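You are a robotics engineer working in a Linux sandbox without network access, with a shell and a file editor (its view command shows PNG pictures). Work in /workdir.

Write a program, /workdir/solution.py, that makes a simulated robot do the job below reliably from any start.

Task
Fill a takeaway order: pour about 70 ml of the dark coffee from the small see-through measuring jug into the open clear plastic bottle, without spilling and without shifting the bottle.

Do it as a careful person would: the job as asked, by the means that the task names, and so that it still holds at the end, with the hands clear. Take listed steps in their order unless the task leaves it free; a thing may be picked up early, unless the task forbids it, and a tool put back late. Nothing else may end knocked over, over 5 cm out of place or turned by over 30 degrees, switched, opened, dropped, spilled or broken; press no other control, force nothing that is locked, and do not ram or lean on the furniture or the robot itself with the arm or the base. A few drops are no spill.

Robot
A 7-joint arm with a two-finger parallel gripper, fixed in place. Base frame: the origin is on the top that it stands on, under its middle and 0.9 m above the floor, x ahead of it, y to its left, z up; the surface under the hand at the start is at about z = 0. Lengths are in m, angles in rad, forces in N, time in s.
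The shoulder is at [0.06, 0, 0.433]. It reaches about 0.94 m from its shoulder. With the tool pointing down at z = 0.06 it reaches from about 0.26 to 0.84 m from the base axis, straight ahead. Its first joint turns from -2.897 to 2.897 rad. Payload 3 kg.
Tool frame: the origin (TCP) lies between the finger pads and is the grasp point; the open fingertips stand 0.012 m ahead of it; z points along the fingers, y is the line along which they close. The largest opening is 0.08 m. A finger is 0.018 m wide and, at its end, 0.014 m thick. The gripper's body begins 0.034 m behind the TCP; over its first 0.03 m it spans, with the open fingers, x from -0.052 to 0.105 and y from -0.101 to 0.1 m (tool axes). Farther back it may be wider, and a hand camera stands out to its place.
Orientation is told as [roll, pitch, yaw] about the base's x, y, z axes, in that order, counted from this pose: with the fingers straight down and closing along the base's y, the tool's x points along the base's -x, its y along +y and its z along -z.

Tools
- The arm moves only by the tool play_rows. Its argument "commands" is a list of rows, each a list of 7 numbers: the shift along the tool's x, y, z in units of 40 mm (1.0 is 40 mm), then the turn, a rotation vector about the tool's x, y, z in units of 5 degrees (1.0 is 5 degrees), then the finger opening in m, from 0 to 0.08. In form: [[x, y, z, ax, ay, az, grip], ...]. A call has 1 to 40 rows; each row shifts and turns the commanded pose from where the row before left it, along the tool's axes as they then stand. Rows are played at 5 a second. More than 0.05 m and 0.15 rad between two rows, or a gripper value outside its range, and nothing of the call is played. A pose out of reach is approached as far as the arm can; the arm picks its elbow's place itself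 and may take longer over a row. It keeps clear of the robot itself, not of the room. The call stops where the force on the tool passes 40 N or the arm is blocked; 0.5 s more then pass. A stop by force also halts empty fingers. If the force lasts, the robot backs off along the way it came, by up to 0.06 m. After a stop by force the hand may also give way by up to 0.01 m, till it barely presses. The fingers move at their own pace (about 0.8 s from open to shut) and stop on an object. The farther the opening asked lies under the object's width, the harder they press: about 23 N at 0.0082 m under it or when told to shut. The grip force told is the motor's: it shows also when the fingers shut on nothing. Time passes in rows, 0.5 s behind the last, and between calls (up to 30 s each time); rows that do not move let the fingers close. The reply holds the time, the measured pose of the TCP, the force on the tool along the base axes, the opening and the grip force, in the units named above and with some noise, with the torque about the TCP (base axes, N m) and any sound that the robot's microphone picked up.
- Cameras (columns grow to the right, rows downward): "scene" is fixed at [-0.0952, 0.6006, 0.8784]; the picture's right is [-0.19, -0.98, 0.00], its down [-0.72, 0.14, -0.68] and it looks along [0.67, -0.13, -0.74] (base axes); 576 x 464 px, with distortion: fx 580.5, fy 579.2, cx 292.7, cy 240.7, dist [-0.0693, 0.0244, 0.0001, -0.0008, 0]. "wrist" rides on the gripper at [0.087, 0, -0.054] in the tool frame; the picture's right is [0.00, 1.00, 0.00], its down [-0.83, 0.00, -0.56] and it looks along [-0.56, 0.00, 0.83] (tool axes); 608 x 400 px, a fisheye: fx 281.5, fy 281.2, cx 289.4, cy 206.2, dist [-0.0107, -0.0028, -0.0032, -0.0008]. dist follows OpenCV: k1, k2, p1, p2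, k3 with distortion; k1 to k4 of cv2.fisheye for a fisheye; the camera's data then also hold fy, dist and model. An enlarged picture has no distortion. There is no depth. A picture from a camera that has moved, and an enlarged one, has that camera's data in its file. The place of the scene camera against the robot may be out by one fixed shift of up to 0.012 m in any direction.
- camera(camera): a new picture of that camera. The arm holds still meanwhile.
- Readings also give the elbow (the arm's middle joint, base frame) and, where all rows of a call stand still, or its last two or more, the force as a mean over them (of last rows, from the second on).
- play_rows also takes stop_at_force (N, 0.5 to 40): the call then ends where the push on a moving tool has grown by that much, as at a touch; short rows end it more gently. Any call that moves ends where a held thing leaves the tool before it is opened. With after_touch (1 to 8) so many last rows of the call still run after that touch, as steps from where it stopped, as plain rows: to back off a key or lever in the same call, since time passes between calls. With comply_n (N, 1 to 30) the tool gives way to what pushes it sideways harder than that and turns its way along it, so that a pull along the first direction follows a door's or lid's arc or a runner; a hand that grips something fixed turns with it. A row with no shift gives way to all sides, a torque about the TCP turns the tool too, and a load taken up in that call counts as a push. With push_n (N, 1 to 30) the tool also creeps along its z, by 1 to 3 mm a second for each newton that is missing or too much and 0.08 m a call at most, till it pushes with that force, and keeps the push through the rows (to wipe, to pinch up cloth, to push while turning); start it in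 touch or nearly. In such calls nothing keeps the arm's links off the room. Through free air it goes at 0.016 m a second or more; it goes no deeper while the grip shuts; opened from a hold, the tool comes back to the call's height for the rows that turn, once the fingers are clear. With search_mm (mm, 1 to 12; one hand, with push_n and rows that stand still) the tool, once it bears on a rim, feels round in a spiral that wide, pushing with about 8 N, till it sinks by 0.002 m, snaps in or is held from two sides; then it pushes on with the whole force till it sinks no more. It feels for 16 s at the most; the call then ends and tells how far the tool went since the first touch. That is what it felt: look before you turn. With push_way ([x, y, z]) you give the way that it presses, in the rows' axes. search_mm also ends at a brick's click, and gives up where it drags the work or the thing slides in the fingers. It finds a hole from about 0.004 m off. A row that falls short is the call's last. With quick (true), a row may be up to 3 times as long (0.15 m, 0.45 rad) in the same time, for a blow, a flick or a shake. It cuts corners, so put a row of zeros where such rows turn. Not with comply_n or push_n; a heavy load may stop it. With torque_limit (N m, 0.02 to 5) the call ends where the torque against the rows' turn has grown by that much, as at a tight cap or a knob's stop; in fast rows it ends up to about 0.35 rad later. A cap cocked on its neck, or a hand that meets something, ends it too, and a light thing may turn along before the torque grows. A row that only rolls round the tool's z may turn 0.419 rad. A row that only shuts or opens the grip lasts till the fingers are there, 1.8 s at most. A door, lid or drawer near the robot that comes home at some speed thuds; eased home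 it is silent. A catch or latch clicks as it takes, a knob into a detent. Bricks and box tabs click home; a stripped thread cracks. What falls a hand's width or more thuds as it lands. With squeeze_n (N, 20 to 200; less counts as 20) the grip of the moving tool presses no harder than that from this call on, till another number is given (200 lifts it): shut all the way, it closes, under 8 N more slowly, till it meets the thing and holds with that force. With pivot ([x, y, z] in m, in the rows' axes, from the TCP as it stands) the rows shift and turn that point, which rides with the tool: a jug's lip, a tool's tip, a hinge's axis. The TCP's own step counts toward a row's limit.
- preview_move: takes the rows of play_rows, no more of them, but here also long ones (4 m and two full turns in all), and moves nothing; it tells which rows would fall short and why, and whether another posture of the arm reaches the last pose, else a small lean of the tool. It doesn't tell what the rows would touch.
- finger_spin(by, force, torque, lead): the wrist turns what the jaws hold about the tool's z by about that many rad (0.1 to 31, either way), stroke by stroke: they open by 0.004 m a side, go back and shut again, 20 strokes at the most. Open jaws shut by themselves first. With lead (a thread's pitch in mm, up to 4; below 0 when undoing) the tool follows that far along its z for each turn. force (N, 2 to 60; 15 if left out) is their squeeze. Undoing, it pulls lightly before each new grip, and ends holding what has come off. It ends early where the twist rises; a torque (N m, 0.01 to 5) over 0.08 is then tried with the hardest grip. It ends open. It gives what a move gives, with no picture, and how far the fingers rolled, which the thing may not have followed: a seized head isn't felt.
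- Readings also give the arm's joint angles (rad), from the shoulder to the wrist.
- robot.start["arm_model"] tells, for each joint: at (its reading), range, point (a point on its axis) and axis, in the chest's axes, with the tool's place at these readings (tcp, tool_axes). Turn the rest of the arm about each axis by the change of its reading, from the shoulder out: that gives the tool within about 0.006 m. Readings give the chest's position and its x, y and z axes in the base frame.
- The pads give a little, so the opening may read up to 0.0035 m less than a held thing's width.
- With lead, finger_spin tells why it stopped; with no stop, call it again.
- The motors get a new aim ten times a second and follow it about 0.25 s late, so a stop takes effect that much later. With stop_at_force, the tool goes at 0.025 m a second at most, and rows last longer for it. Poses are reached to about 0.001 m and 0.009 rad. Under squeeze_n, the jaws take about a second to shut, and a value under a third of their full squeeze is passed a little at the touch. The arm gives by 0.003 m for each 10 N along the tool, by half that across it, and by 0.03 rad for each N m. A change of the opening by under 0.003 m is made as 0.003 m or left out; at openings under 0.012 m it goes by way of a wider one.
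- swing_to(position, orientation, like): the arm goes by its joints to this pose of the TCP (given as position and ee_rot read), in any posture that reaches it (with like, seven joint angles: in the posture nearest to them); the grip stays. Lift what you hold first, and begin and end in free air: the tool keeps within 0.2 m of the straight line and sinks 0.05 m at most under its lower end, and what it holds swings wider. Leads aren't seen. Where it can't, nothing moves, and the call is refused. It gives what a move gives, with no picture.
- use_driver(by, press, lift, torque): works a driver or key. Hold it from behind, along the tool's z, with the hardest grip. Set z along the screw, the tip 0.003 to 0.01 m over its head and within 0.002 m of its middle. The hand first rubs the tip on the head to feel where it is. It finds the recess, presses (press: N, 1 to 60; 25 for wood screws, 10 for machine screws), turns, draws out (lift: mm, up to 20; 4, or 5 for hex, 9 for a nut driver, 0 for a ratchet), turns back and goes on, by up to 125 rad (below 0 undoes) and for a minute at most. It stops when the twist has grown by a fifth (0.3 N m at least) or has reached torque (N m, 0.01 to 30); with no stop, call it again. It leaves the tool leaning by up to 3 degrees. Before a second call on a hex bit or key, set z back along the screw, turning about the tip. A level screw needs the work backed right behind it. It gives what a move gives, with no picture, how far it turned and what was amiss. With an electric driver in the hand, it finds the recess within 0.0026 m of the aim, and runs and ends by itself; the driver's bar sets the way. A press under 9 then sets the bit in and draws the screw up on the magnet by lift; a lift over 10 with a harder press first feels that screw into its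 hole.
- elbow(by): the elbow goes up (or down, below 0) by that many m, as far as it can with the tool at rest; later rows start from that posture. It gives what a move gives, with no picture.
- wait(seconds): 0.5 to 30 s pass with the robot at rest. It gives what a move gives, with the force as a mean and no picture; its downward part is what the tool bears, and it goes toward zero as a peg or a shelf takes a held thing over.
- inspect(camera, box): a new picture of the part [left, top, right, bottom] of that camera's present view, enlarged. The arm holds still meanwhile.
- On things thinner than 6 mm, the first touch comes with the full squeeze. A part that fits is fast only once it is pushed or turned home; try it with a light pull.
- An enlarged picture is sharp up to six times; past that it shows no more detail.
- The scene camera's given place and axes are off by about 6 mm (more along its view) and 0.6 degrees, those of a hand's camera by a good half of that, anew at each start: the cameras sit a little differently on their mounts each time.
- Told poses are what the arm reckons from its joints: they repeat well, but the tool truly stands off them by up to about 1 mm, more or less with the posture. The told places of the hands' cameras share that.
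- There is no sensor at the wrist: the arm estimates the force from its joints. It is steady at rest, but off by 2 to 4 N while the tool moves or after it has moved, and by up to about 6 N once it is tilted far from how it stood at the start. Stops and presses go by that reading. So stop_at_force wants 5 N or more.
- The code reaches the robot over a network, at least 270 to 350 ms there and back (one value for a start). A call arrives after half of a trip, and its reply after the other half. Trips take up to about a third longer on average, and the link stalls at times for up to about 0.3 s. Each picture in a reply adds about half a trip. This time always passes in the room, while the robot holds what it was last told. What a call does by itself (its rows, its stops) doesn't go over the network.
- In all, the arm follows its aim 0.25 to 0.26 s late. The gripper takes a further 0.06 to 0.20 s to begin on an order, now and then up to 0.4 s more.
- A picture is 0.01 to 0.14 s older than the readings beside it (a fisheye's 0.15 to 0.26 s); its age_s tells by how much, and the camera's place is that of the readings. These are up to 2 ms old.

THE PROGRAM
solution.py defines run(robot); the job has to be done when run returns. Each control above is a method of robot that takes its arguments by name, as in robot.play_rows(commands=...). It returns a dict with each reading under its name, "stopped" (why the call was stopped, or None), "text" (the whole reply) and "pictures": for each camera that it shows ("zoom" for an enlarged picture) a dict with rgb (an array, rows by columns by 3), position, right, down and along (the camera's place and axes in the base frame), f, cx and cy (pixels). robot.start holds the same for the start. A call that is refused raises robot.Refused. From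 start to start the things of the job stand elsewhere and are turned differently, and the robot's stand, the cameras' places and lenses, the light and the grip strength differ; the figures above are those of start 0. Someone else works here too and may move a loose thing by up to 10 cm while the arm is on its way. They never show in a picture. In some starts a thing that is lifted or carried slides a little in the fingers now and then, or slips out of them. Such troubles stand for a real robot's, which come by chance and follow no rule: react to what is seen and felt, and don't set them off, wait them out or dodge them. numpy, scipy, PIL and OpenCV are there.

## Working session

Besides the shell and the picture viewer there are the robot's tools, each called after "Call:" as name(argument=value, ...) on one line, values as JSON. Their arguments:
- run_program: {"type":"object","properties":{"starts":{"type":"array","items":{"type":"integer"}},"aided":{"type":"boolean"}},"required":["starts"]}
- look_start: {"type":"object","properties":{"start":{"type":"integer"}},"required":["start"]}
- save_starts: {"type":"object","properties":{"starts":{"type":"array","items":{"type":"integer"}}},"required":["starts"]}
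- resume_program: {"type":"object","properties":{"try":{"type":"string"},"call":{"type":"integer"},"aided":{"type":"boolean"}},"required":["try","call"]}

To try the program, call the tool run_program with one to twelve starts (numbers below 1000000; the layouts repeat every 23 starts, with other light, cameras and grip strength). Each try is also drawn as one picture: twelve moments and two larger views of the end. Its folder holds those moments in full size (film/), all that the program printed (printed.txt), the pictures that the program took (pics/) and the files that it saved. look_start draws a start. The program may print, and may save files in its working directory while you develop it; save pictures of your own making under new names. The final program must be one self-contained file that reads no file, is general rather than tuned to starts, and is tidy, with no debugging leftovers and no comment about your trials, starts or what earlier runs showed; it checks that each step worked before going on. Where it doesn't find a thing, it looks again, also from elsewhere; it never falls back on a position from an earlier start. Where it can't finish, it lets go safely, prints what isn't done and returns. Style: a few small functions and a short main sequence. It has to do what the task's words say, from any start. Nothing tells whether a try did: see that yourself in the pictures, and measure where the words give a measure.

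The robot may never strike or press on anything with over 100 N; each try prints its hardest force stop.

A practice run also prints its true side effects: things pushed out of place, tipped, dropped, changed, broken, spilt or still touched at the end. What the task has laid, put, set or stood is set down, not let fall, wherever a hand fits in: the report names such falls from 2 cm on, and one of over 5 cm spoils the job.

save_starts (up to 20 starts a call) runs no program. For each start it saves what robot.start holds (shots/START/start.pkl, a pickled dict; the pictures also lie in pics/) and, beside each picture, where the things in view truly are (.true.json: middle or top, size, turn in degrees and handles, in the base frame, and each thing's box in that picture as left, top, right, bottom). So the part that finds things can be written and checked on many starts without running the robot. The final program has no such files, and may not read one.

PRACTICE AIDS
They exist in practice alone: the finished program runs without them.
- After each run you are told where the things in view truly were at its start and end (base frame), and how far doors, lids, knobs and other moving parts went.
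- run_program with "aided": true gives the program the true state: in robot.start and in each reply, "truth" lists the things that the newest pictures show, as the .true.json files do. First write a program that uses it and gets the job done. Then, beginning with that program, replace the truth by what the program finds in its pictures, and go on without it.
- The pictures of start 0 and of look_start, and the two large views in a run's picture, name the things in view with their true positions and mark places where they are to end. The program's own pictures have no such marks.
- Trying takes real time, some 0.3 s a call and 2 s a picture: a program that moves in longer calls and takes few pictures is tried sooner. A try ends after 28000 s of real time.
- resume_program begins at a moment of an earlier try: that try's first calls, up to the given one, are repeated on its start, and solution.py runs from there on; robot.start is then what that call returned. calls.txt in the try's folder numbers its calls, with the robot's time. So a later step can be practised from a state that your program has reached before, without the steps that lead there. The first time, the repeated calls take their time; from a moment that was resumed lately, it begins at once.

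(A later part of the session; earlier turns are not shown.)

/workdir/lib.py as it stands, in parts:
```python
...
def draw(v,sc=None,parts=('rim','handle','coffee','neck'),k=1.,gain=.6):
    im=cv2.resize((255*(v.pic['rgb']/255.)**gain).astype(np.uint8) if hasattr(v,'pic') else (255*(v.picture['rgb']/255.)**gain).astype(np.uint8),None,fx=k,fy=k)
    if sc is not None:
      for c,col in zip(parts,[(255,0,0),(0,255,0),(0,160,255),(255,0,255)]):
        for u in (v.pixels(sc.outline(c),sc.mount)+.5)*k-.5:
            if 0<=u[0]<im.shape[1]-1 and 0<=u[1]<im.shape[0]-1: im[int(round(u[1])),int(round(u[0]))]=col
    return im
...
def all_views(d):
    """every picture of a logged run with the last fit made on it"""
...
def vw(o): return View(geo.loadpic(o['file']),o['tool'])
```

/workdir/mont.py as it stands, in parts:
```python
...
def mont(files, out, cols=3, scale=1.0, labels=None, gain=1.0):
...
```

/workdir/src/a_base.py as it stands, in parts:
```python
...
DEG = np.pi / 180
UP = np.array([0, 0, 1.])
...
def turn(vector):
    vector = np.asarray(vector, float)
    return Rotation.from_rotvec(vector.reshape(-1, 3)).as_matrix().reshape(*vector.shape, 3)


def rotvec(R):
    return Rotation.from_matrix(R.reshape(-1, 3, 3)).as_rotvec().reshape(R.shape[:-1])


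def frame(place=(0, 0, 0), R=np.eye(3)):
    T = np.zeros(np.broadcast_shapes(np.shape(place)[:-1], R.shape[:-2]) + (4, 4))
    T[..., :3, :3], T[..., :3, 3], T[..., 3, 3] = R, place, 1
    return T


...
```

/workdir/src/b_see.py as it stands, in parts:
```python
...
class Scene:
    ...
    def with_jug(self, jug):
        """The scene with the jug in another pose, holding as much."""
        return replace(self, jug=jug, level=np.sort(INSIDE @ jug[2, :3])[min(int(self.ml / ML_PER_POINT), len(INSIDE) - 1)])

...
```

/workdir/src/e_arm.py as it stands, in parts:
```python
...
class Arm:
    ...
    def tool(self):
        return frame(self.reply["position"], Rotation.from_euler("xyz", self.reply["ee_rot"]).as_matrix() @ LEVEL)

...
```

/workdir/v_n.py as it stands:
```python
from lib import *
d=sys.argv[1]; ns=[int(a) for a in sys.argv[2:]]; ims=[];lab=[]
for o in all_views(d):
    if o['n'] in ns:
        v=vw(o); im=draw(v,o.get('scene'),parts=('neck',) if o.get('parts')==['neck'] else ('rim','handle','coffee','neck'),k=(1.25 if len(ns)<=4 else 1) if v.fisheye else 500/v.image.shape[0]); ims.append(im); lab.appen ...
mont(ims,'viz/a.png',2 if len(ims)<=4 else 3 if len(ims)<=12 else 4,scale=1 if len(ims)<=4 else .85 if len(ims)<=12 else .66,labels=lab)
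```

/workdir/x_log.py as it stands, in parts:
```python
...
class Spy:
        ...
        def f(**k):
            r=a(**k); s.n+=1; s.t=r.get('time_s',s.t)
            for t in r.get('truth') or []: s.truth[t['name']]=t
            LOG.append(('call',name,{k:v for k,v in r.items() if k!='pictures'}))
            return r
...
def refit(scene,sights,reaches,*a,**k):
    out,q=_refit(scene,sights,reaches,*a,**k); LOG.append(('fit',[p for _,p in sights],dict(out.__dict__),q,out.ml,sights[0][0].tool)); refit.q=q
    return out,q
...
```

```bash
cd /workdir; python showlog.py runs/027_start236 | cut -c1-150 | sed 's/ dJ//; s/None //'; python showlog.py runs/027_start233 | cut -c1-150| sed 's/ dJ//; s/None //'
```

```text
PLAN [ 27.  -71.4] goal lift 0.02
     neck q0.73 [450.  781.7]     way m29
#39 t83.9 tilt 0.0/1.0/ml 104.1 q0.72 0.47 [-1.4 -0.1 -3.2] [ 2.3 -0.3 -1.4] w9.6      neck q0.76 [450.  781.7]     way m28
#42 t86.8 tilt 0.0/0.2/ml 105.6 q0.72 0.48 [-1.7 -0.1 -3.4] [ 2.  -0.7 -1.2] w9.6      neck q0.75 [450.  781.7]     way m29
#45 t90.3 tilt 0.5/14.4/ml 99.9 q0.67 0.41 [-10.9   0.2   1.4] [  0.  -14.3  -3.9] w10.0 
#46 t90.3 tilt 0.5/14.4/ml 88.9 q0.70 0.37 [-9.8 -0.2  0.3] [  0.9 -14.4  -2.8] w10.0 
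#48 t95.5 tilt 0.0/0.4/ml 104.3 q0.69 0.45 [-10.7  -0.2   0.8] [  1.1 -14.7  -3. ] w10.0 
#50 t97.9 tilt 0.0/0.5/ml 105.9 q0.69 0.43 [-10.3  -0.2   0.5] [  0.7 -15.1  -2.8] w10.0 
PLAN [ 21.8 -71.3] goal lift 0.02
     neck q0.74 [450.  781.7]     way m23
#94 t194.9 tilt 0.0/0.5/ml 106.3 q0.72 0.45 [ 0.1 -0.  -3.6] [ 0.4 -0.3 -0.4] w9.6      neck q0.76 [450.  781.7]     way m23
#97 t197.8 tilt 0.0/0.3/ml 106.5 q0.72 0.46 [ 0.2 -0.1 -3.3] [ 0.1 -0.3 -0.4] w9.6      neck q0.75 [450.  781.7]     way m22
#100 t201.8 tilt 0.7/0.6/ml 105.4 q0.69 0.49 [-0.2 -0.1 -3.1] [-0.1 -0.1 -0.5] w9.6      neck q0.76 [450.  781.8]     way m11
#103 t205.8 tilt 0.5/5.8/ml 26.5 q0.41 0.13 [21.8 -0.   8.3] [-0.3 -5.5 -0.8] w10.0 
#104 t205.8 tilt 0.5/1.2/ml 0.1 q0.41 0.42 [11.2 -0.7 34.4] [ 1.3  1.4 -1.5] w10.0 
#106 t210.8 tilt 0.7/5.9/ml 0.1 q0.34 0.24 [11.2 -0.7 34.4] [ 1.3  1.4 -1.5] w9.6 
#108 t214.2 tilt 0.0/0.1/ml 0.1 q0.35 0.57 [11.2 -0.7 34.4] [ 1.3  1.4 -1.5] w9.6 
#110 t216.6 tilt 0.0/7.2/ml 0.1 q0.21 0.41 [11.2 -0.7 34.4] [ 1.3  1.4 -1.5] w9.6 
PLAN [ 20.7 -71.4] goal lift 0.02
     neck q0.74 [450.  781.7]     way m30
#153 t311.1 tilt 0.0/0.4/ml 106.1 q0.72 0.44 [ 0.2 -0.  -1.6] [ 0.1  0.4 -0.6] w9.6      neck q0.75 [450.  781.7]     way m28
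#156 t314.0 tilt 0.0/0.2/ml 106.1 q0.72 0.44 [ 0.4 -0.  -1.2] [ 0.   0.3 -0.5] w9.6      neck q0.76 [450.  781.7]     way m27
#159 t318.3 tilt 9.0/9.1/ml 105.3 q0.70 0.44 [ 0.7 -0.  -1.8] [-0.  -0.  -0.5] w9.6      neck q0.76 [450.  781.7]     way m16
#162 t322.4 tilt 14.1/14.7/ml 107.6 q0.64 0.52 [ 1.3 -0.  -3.5] [ 0.7 -0.7 -0.8] w9.6      neck q0.75 [450.  781.7]     way m25
#165 t327.1 tilt 26.8/28.9/ml 104.3 q0.60 0.57 [ 1.4 -0.1 -2.8] [ 0.5 -3.2 -1. ] w9.6      way m8
#167 t331.5 tilt 45.0/46.0/ml 98.1 q0.59 0.57 [ 2.4 -0.2 -4.9] [ 1.5 -3.7 -0.8] w9.6 
#169 t337.6 tilt 65.9/65.4/ml 81.8 q0.62 0.55 [ 2.3  0.3 -2.2] [ 0.9 -3.7 -0.5] w9.6 
#171 t340.4 tilt 67.2/67.2/ml 81.7 q0.62 0.57 [ 2.3  0.3 -2.2] [ 0.9 -3.7 -0.5] w9.6 
#173 t343.2 tilt 68.5/68.8/ml 76.3 q0.61 0.58 [ 2.3  0.3 -2.2] [ 0.9 -3.7 -0.5] w9.6 
#175 t346.1 tilt 69.8/69.9/ml 72.8 q0.61 0.48 [ 2.3  0.3 -2.2] [ 0.9 -3.7 -0.5] w9.6 
#177 t348.9 tilt 71.1/70.9/ml 73.5 q0.60 0.44 [ 2.3  0.3 -2.2] [ 0.9 -3.7 -0.5] w9.4 
#179 t351.7 tilt 72.4/72.4/ml 59.9 q0.60 0.58 [ 2.3  0.3 -2.2] [ 0.9 -3.7 -0.5] w9.4 
#181 t354.5 tilt 73.7/73.8/ml 58.1 q0.60 0.43 [ 2.3  0.3 -2.2] [ 0.9 -3.7 -0.5] w9.4 
#183 t357.3 tilt 75.0/74.7/ml 38.9 q0.61 0.51 [ 2.3  0.3 -2.2] [ 0.9 -3.7 -0.5] w9.4 
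#185 t359.6 tilt 75.7/75.7/ml 42.9 q0.61 0.46 [ 2.3  0.3 -2.2] [ 0.9 -3.7 -0.5] w9.2 
#187 t362.2 tilt 76.6/77.0/ml 36.9 q0.61 0.51 [ 2.3  0.3 -2.2] [ 0.9 -3.7 -0.5] w9.2 
#189 t364.6 tilt 77.3/77.0/ml 25.6 q0.61 0.56 [ 2.3  0.3 -2.2] [ 0.9 -3.7 -0.5] w9.2 
#191 t369.9 tilt 45.0/44.7/ml 38.4 q0.59 0.48 [ 1.4  0.5 -0.2] [-0.  -3.1 -0.5] w9.2 
#193 t377.1 tilt 73.2/73.0/ml 27.2 q0.61 0.61 [ 1.4  0.5 -0.2] [-0.  -3.1 -0.5] w9.2 
#195 t379.4 tilt 73.9/74.0/ml 26.8 q0.61 0.47 [ 1.4  0.5 -0.2] [-0.  -3.1 -0.5] w9.2 
#197 t384.3 tilt 45.0/43.8/ml 39.1 q0.58 0.50 [ 0.2  0.5 -0.7] [ 0.2 -2.3 -1.3] w9.2 
#199 t391.6 tilt 73.1/72.9/ml 28.1 q0.61 0.56 [ 0.2  0.5 -0.7] [ 0.2 -2.3 -1.3] w9.2 
#201 t393.9 tilt 73.8/73.7/ml 30.2 q0.60 0.58 [ 0.2  0.5 -0.7] [ 0.2 -2.3 -1.3] w9.2 
#203 t396.3 tilt 74.5/74.8/ml 28.6 q0.61 0.53 [ 0.2  0.5 -0.7] [ 0.2 -2.3 -1.3] w9.2 
#205 t398.7 tilt 75.2/75.1/ml 29.5 q0.61 0.54 [ 0.2  0.5 -0.7] [ 0.2 -2.3 -1.3] w9.2 
#207 t401.1 tilt 75.9/75.7/ml 28.9 q0.61 0.57 [ 0.2  0.5 -0.7] [ 0.2 -2.3 -1.3] w9.2 
#209 t403.4 tilt 76.6/76.9/ml 27.0 q0.62 0.46 [ 0.2  0.5 -0.7] [ 0.2 -2.3 -1.3] w9.2 
#211 t410.6 tilt 26.8/30.6/ml 32.1 q0.60 0.41 [-1.   0.4  1.8] [ 0.9 -6.4 -1.4] w9.2 
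#213 t415.1 tilt 14.1/15.5/ml 40.5 q0.64 0.42 [ 0.5  0.3 -0.2] [ 1.3 -7.4 -1.1] w9.2 
#215 t418.6 tilt 9.0/9.5/ml 43.5 q0.70 0.38 [ 1.   0.3 -0.9] [ 1.4 -7.8 -0.9] w9.2 
#217 t422.6 tilt 0.0/1.3/ml 37.0 q0.73 0.35 [-0.2  0.3  1.1] [ 1.  -6.8 -1.2] w9.2 
#219 t425.0 tilt 0.0/0.3/ml 35.0 q0.73 0.35 [-0.2  0.3  1.3] [ 0.8 -6.8 -1.2] w9.2 
PLAN [-36.1 -35. ] goal [0.4 0.6 0.  0.1 0. ] lift 0.02
     neck q0.73 [450.1 781.8]     way m35
#263 t512.5 tilt 0.0/0.7/ml 33.7 q0.69 0.94 [-0.8 -0.  -0.9] [0.3 0.1 1.7] w9.6      neck q0.75 [450.1 781.8]     way m35
#266 t515.2 tilt 0.0/0.7/ml 34.5 q0.69 0.94 [-0.7 -0.1 -1.9] [0.3 0.  1.7] w9.6      neck q0.75 [450.1 781.8]     way m35
#269 t518.7 tilt 0.0/0.3/ml 34.9 q0.69 0.94 [-0.7 -0.1 -1.1] [0.3 0.1 1.9] w9.6      neck q0.75 [450.1 781.8]     way m35
#272 t522.0 tilt 0.0/7.5/ml 26.2 q0.70 0.94 [-8.6 -0.2  5.3] [ 2.5 -7.4  2.1] w9.8 
#273 t522.0 tilt 0.0/7.6/ml 30.3 q0.69 0.94 [-8.6 -0.2  5.4] [ 2.4 -7.4  2.2] w9.8 
#275 t526.3 tilt 0.0/0.2/ml 31.6 q0.70 0.94 [-8.2 -0.2  5.4] [ 2.1 -7.4  2.2] w9.8 
#277 t529.1 tilt 0.0/0.3/ml 31.4 q0.70 0.94 [-8.3 -0.1  5.3] [ 1.6 -7.2  2.5] w9.6 
#279 t531.5 tilt 0.0/0.1/ml 31.7 q0.71 0.94 [-8.4 -0.   4.9] [ 1.6 -7.3  2.7] w9.6 
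PLAN [-33.1 -35. ] goal [0.4 0.6 0.  0.1 0. ] lift 0.02
     neck q0.73 [450.1 781.8]     way m35
#325 t625.5 tilt 0.0/1.5/ml 34.4 q0.68 0.94 [-0.8  0.2 -0. ] [0.4 0.2 2.3] w9.6      neck q0.75 [450.1 781.8]     way m35
#328 t628.5 tilt 0.0/0.3/ml 34.0 q0.68 0.94 [-1.   0.2  0.3] [0.3 0.2 2.4] w9.6      neck q0.75 [450.1 781.8]     way m35
#331 t631.9 tilt 0.0/0.2/ml 34.4 q0.68 0.94 [-0.6  0.2  0.1] [0.4 0.1 2.2] w9.6      neck q0.75 [450.1 781.8]     way m35
#334 t635.3 tilt 0.0/0.2/ml 34.8 q0.67 0.94 [-0.7  0.2  0.2] [0.4 0.2 2.3] w9.6      neck q0.75 [450.1 781.8]     way m35
#337 t638.1 tilt 0.0/0.2/ml 34.8 q0.68 0.94 [-0.7  0.2  0.6] [0.3 0.2 2.2] w9.6      neck q0.75 [450.1 781.8]
#339 t638.1 tilt 0.0/0.1/ml 34.8 q0.68 0.94 [-0.7  0.2  0.6] [0.3 0.1 2.2] w9.6 

PLAN [129.4  -0.2] goal [0.3 0.5 0.  3.3 0. ] lift 0.02
     neck q0.68 [225.3 594.4]     way m35
#37 t88.3 tilt 0.0/4.4/ml 108.5 q0.62 0.45 [2.2 0.8 0.1] [-4.8  1.9  0.2] w4.2      neck q0.68 [225.3 594.4]     way m35
#40 t91.5 tilt 0.0/0.4/ml 113.9 q0.61 0.42 [ 2.9  1.2 -0. ] [-5.1  2.5  0.4] w4.2      neck q0.68 [225.3 594.4]     way m35
#43 t100.5 tilt 0.0/0.3/ml 109.8 q0.60 0.45 [ 2.6  1.5 -0.4] [-5.   2.2  0.7] w4.2      neck q0.68 [225.3 594.4]     way m17
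#46 t109.7 tilt 0.0/3.1/ml 91.1 q0.57 0.60 [0.8 0.5 0.5] [-4.3 -0.5  0.1] w3.4      neck q0.68 [225.3 594.4]     way m23
#49 t112.6 tilt 0.0/0.3/ml 90.9 q0.58 0.59 [-0.1  0.6  0.9] [-4.  -0.6  0.1] w3.4      neck q0.68 [225.3 594.4]
#51 t112.6 tilt 0.0/0.3/ml 88.7 q0.59 0.58 [-0.1  0.7  0.7] [-4.  -0.7  0. ] w3.4 
PLAN [  0.  -33.3] goal lift 0.02
     neck q0.68 [225.2 594.4]     way m35
#93 t194.0 tilt 0.0/0.3/ml 93.5 q0.62 0.93 [-2.  -0.  -0.8] [ 0.9  0.4 -0.5] w9.9      neck q0.68 [225.2 594.4]     way m35
#96 t196.7 tilt 0.0/0.2/ml 93.5 q0.62 0.93 [-1.8  0.  -1.2] [ 0.8  0.5 -0.4] w9.9      neck q0.68 [225.2 594.4]     way m35
#99 t200.5 tilt 0.0/2.2/ml 89.9 q0.62 0.94 [-16.4  -0.1  16.4] [ 0.2  2.6 -0.2] w9.5 
#100 t200.5 tilt 0.0/1.6/ml 88.9 q0.62 0.94 [-16.   -0.4  15.6] [0.6 1.9 0.3] w9.5 
#102 t204.8 tilt 0.0/12.4/ml 88.9 q0.65 0.94 [-19.3   0.4  15.1] [ -1.1 -10.2  -0.5] w9.5 
#104 t208.2 tilt 0.0/9.9/ml 88.5 q0.64 0.79 [-19.8   0.3  13.5] [ -1.  -19.8  -0.6] w9.5 
PLAN [  0.  -33.7] goal lift 0.02
     neck q0.68 [225.3 594.4]     way m35
#148 t295.9 tilt 0.0/0.4/ml 87.4 q0.63 0.94 [-14.5  -0.    9.7] [ 0.3  0.4 -0.1] w10.3 
#149 t295.9 tilt 0.0/0.7/ml 90.2 q0.63 0.94 [-14.7  -0.1  10.1] [ 0.3  0.6 -0. ] w10.3 
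PLAN [  0.  -36.1] goal lift 0.02
     neck q0.68 [225.3 594.4]     way m35
#193 t382.6 tilt 0.0/0.2/ml 93.2 q0.61 0.93 [-1.8 -0.1 -0. ] [0.2 0.6 0.4] w9.9      neck q0.68 [225.3 594.4]     way m35
#196 t385.4 tilt 0.0/0.1/ml 92.8 q0.62 0.94 [-1.7 -0.1 -0.1] [-0.   0.7  0.5] w9.9      neck q0.68 [225.3 594.4]     way m35
#199 t389.2 tilt 0.0/0.0/ml 92.7 q0.61 0.94 [-1.5 -0.2 -0.3] [0.3 0.5 0.2] w9.9      neck q0.68 [225.3 594.4]     way m35
#202 t393.0 tilt 0.0/0.0/ml 92.7 q0.63 0.94 [-1.6 -0.3 -0.6] [0.1 0.6 0.5] w9.9      neck q0.68 [225.3 594.4]     way m35
#205 t396.8 tilt 1.3/4.7/ml 92.7 q0.64 0.93 [-2.2 -0.3 -0.1] [-0.1 -3.   0.5] w9.9      neck q0.68 [225.3 594.4]     way m35
#208 t404.2 tilt 45.0/45.5/ml 91.1 q0.74 0.93 [-1.5 -0.3 -1. ] [ 0.  -3.3  0.3] w9.9 
#210 t410.3 tilt 66.6/66.8/ml 79.5 q0.78 0.93 [-1.5 -0.3 -1. ] [ 0.  -3.3  0.3] w9.9 
#212 t412.9 tilt 67.9/67.8/ml 79.7 q0.78 0.91 [-1.5 -0.3 -1. ] [ 0.  -3.3  0.3] w9.9 
#214 t415.7 tilt 69.2/69.2/ml 77.8 q0.79 0.92 [-1.5 -0.3 -1. ] [ 0.  -3.3  0.3] w9.9 
#216 t418.5 tilt 70.5/70.6/ml 71.3 q0.78 0.86 [-1.5 -0.3 -1. ] [ 0.  -3.3  0.3] w9.9 
#218 t421.1 tilt 71.8/71.6/ml 62.9 q0.78 0.87 [-1.5 -0.3 -1. ] [ 0.  -3.3  0.3] w9.9 
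#220 t423.8 tilt 73.1/73.6/ml 53.0 q0.79 0.90 [-1.5 -0.3 -1. ] [ 0.  -3.3  0.3] w9.9 
#222 t426.5 tilt 74.4/74.2/ml 42.9 q0.79 0.92 [-1.5 -0.3 -1. ] [ 0.  -3.3  0.3] w9.9 
#224 t429.2 tilt 75.7/76.0/ml 35.6 q0.78 0.87 [-1.5 -0.3 -1. ] [ 0.  -3.3  0.3] w9.9 
#226 t431.7 tilt 76.7/76.4/ml 28.8 q0.79 0.88 [-1.5 -0.3 -1. ] [ 0.  -3.3  0.3] w9.9 
#228 t434.0 tilt 77.4/77.7/ml 25.0 q0.79 0.88 [-1.5 -0.3 -1. ] [ 0.  -3.3  0.3] w9.9 
#230 t436.3 tilt 78.1/78.1/ml 20.6 q0.79 0.91 [-1.5 -0.3 -1. ] [ 0.  -3.3  0.3] w9.9 
#232 t438.6 tilt 78.8/78.7/ml 16.9 q0.79 0.89 [-1.5 -0.3 -1. ] [ 0.  -3.3  0.3] w9.9 
#234 t444.2 tilt 45.0/45.4/ml 23.0 q0.75 0.92 [-1.5 -0.3 -0.9] [-0.1 -3.4  0.5] w9.9 
#236 t450.8 tilt 1.3/0.9/ml 24.5 q0.64 0.94 [-1.8 -0.3 -0.3] [-0.  -3.1  0.4] w9.9 
#238 t454.1 tilt 0.0/0.2/ml 24.3 q0.63 0.94 [-1.8 -0.3 -1.1] [-0.1 -3.   0.5] w9.9 
#240 t457.3 tilt 0.0/0.2/ml 25.0 q0.61 0.94 [-2.3 -0.4 -0.5] [-0.1 -3.1  0.3] w9.9 
#242 t460.6 tilt 0.0/0.5/ml 25.7 q0.63 0.94 [-2.2 -0.5 -0.5] [-0.1 -3.   0.7] w9.9 
#244 t462.9 tilt 0.0/0.1/ml 25.5 q0.63 0.94 [-2.1 -0.5 -0.3] [-0.1 -3.   0.6] w9.9 
PLAN [50.4 -0.2] goal [ 0.5  0.4  0.  -5.4  0. ] lift 0.02
     neck q0.69 [225.3 594.4]     way m35
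#288 t544.7 tilt 0.0/4.4/ml 40.5 q0.63 0.58 [ 2.1 -1.1  0.3] [5.  1.9 1.3] w4.2      neck q0.69 [225.3 594.4]     way m35
#291 t548.0 tilt 0.0/0.5/ml 43.1 q0.60 0.58 [ 1.8 -0.9  1.2] [5.3 2.3 1.6] w4.2      neck q0.69 [225.3 594.4]     way m35
#294 t557.3 tilt 0.3/0.3/ml 45.2 q0.67 0.50 [ 3.3 -2.7  0. ] [5.5 2.1 2.6] w4.2      neck q0.69 [225.3 594.4]     way m35
#297 t566.2 tilt 0.0/0.1/ml 45.4 q0.57 0.46 [ 3.  -2.7 -0.3] [5.4 2.1 2.9] w4.2      neck q0.69 [225.3 594.4]     way m35
#300 t569.0 tilt 0.0/0.2/ml 44.7 q0.59 0.46 [ 3.5 -2.5 -0.5] [5.3 2.  3.1] w4.2      neck q0.69 [225.3 594.4]
#302 t569.0 tilt 0.0/0.1/ml 44.8 q0.57 0.46 [ 3.8 -2.4 -0.3] [5.4 2.  3.7] w4.2 
```

View /workdir/runs/027_start236/film.png

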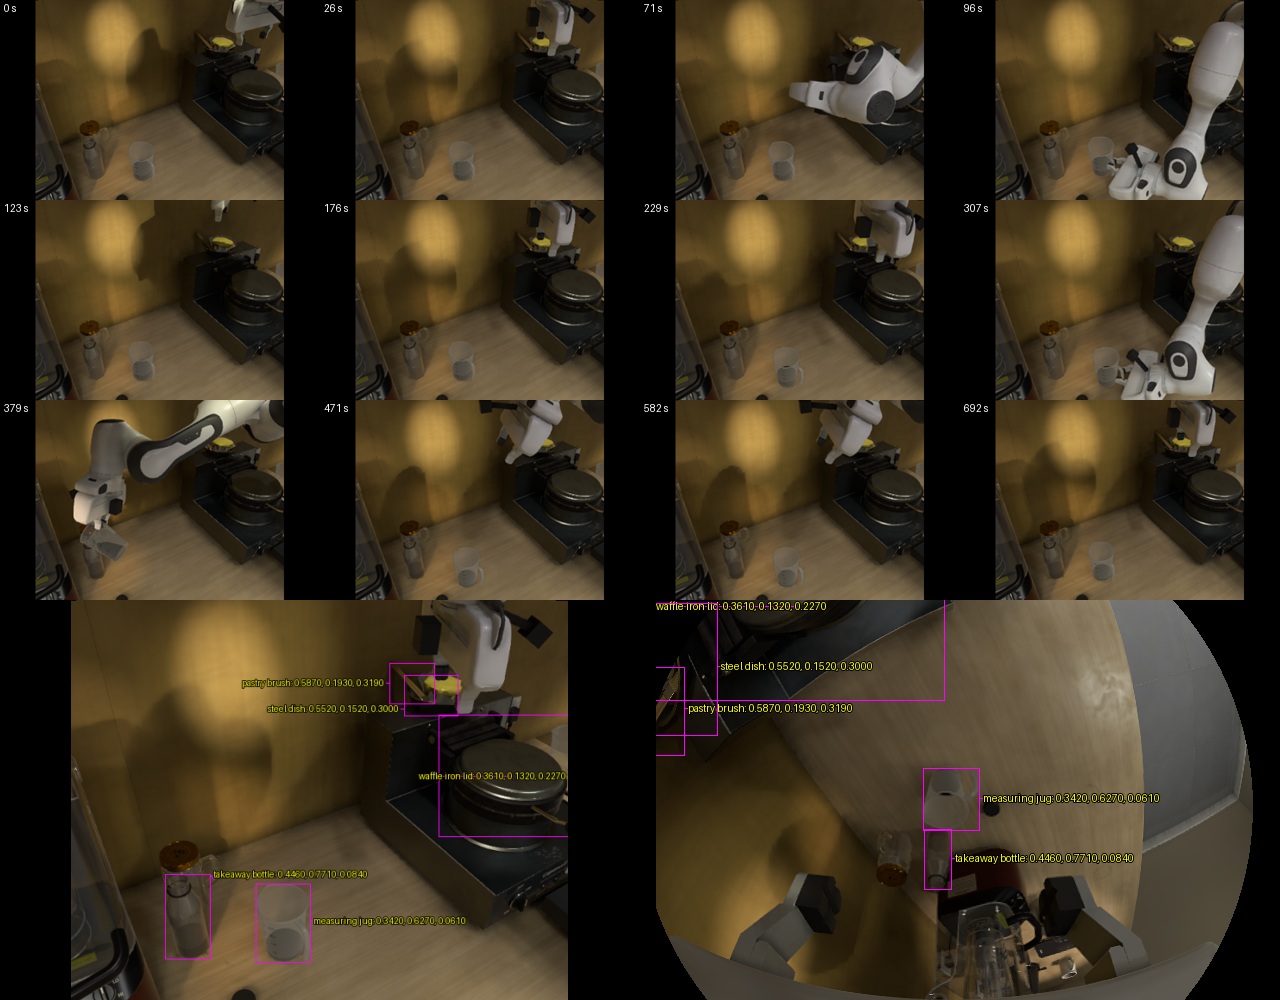

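```bash
cd /workdir; python v_n.py runs/027_start236 42 45 100 103 106 108 110 167 169 177 185 191; cp viz/a.png viz/b.png; python v_n.py runs/027_start233 96 99 102 104 148 208; python showlog.py runs/027_start236 1 115 | grep -A40 '#97' | cut -c1-150
```

```text
(no output)
```

View /workdir/viz/b.png

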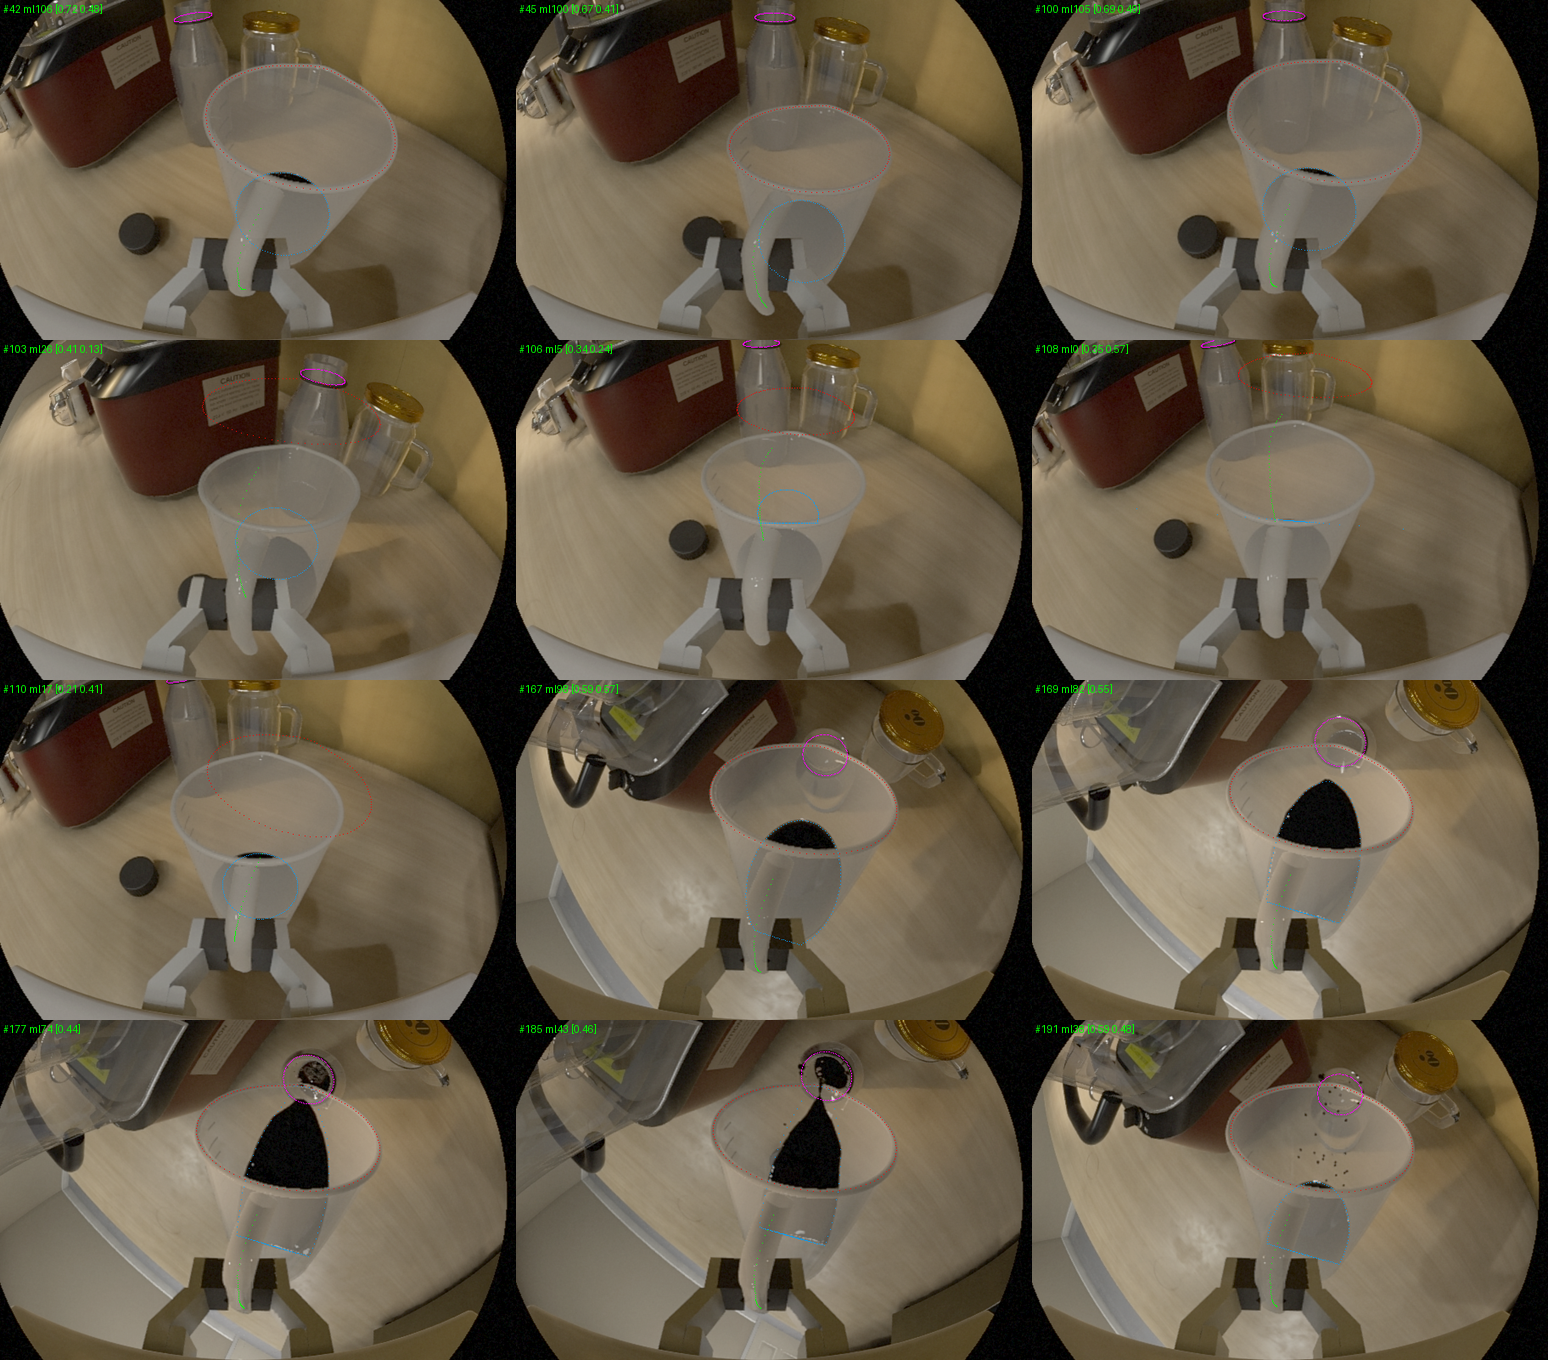

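View /workdir/viz/a.png

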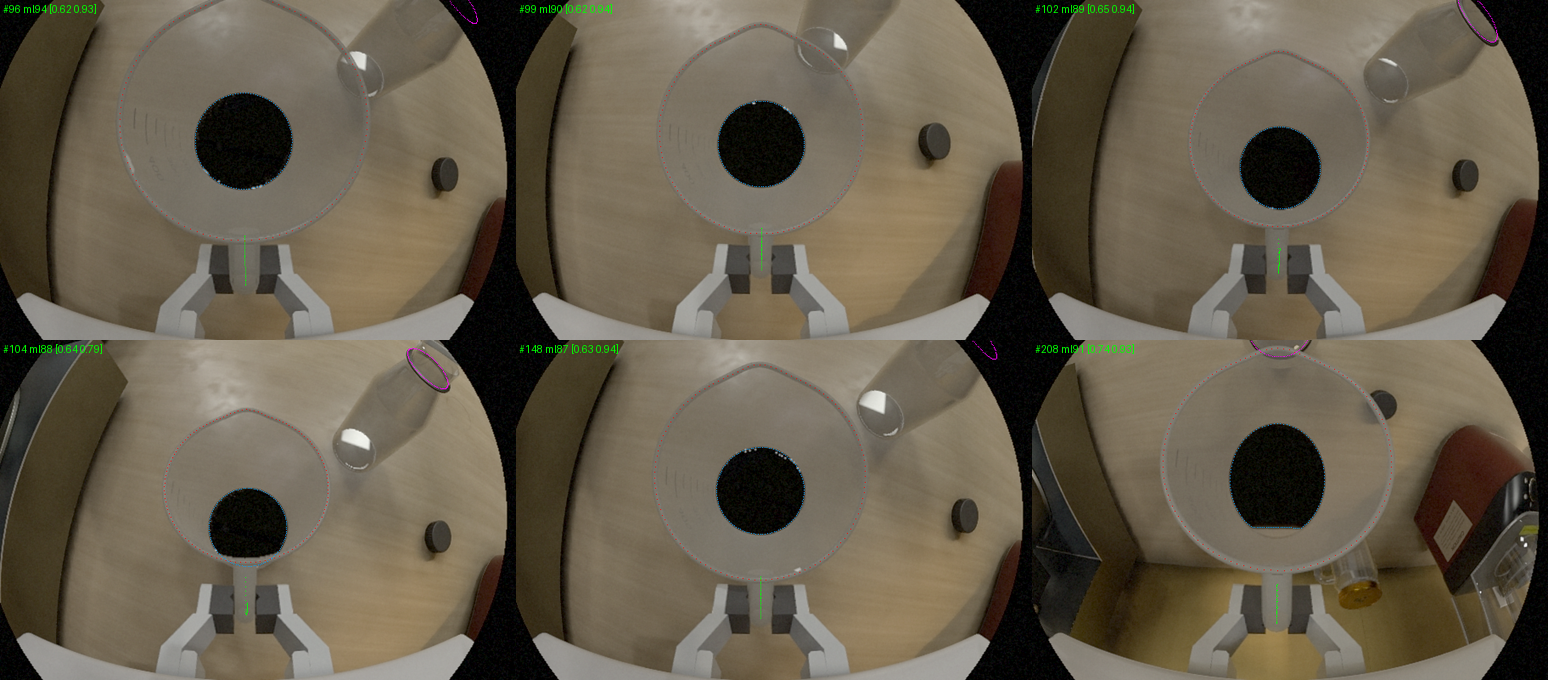

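```bash
cd /workdir; cat > t_lost.py <<'EOF'
from lib import *
def recover(scene,tool,sights,N=12):
    fits=[]
    for drop,pitch,yaw in qmc.scale(qmc.Halton(3,scramble=False).random(N),[0,0,-.4],[.025,.55,.4]):
        R=turn(pitch*scene.jug[:3,1])@turn(yaw*scene.jug[:3,2]); c=tool[:3,3]
        jug=frame(c-R@c-drop*UP,R)@scene.jug
        fits.append(refit(scene.with_jug(jug),sights,(.02,.01,.004,.001),(.01,.002,.01,.12,.12,.12),.003,about=inv(jug)@tool))
    return fits
ims=[];lab=[]
for d,n0,ns in (('runs/027_start236',100,(45,103,106,108,110)),('runs/027_start236',269,(272,)),('runs/027_start233',96,(99,102,104)),('runs/024_start200',87,(90,93,96))):
    V={o['n']:o for o in all_views(d)}; o0=V[n0]
    for n in ns:
        o=V[n]; v=vw(o); sc=o0['scene'].with_jug(o['tool']@inv(o0['hold'])); t=time.time()
        F=recover(sc,o['tool'],[(v,'rim'),(v,'coffee')]); s,q=max(F,key=lambda f:f[1][0]+.2*f[1][1]); E=inv(inv(s.jug)@o['tool'])@o0['hold']
        print(d,n,'%.1fs'%(time.time()-t),np.array([f[1][0] for f in F]).round(2),q.round(2),'ml %.0f z %.3f tilt %.0f'%(s.ml,s.jug[2,3],np.arccos(s.jug[2,2])/DEG),(rotvec(E[:3,:3])/DEG).round(),flush=True)
        ims.append(draw(v,s,('rim','handle','coffee'))); lab.append('%s #%d'%(d[-3:],n))
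mont(ims,'viz/a.png',4,scale=.75,labels=lab)
EOF
OMP_NUM_THREADS=1 python t_lost.py
```

```text
runs/027_start236 45 2.1s [0.34 0.67 0.67 0.67 0.44 0.24 0.67 0.66 0.32 0.67 0.67 0.25] [0.67 0.42] ml 100 z 0.007 tilt 14 [ -4. -14.  -3.]
runs/027_start236 103 2.1s [0.34 0.53 0.65 0.63 0.66 0.19 0.65 0.66 0.66 0.66 0.4  0.65] [0.66 0.36] ml 111 z 0.009 tilt 14 [  7. -14.  -3.]
runs/027_start236 106 2.1s [0.2  0.7  0.7  0.7  0.7  0.25 0.7  0.7  0.43 0.7  0.38 0.25] [0.7  0.46] ml 106 z 0.007 tilt 12 [  8. -10.  -3.]
runs/027_start236 108 2.1s [0.36 0.72 0.25 0.72 0.72 0.24 0.27 0.37 0.34 0.72 0.18 0.31] [0.72 0.37] ml 105 z 0.003 tilt 6 [14. -5. -4.]
runs/027_start236 110 2.1s [0.25 0.36 0.37 0.73 0.72 0.26 0.45 0.36 0.32 0.73 0.25 0.26] [0.73 0.44] ml 106 z 0.002 tilt 4 [14. -2. -5.]
runs/027_start236 272 1.9s [0.21 0.69 0.69 0.69 0.7  0.26 0.69 0.69 0.7  0.7  0.69 0.51] [0.7  0.94] ml 26 z 0.006 tilt 8 [ 2. -7.  0.]
runs/027_start233 99 1.8s [0.2  0.62 0.62 0.62 0.31 0.38 0.62 0.62 0.38 0.62 0.27 0.37] [0.62 0.94] ml 90 z 0.001 tilt 2 [-1.  2.  1.]
runs/027_start233 102 1.9s [0.17 0.65 0.65 0.65 0.65 0.66 0.65 0.65 0.65 0.33 0.66 0.65] [0.66 0.94] ml 89 z 0.007 tilt 12 [ -3. -11.   1.]
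runs/027_start233 104 2.1s [0.25 0.64 0.64 0.64 0.3  0.64 0.64 0.64 0.64 0.28 0.19 0.64] [0.64 0.79] ml 89 z 0.005 tilt 10 [ -3. -20.   1.]
runs/024_start200 90 2.2s [0.34 0.71 0.71 0.71 0.71 0.37 0.71 0.71 0.71 0.34 0.71 0.71] [0.71 0.93] ml 110 z 0.004 tilt 8 [ 5. -4.  2.]
runs/024_start200 93 2.1s [0.28 0.71 0.71 0.71 0.71 0.29 0.71 0.71 0.71 0.71 0.42 0.71] [0.71 0.94] ml 114 z 0.005 tilt 10 [ 5. -4.  1.]
runs/024_start200 96 2.1s [0.3  0.7  0.69 0.7  0.7  0.41 0.7  0.7  0.7  0.69 0.4  0.69] [0.7  0.94] ml 115 z 0.015 tilt 5 [ 5. -4.  3.]
```

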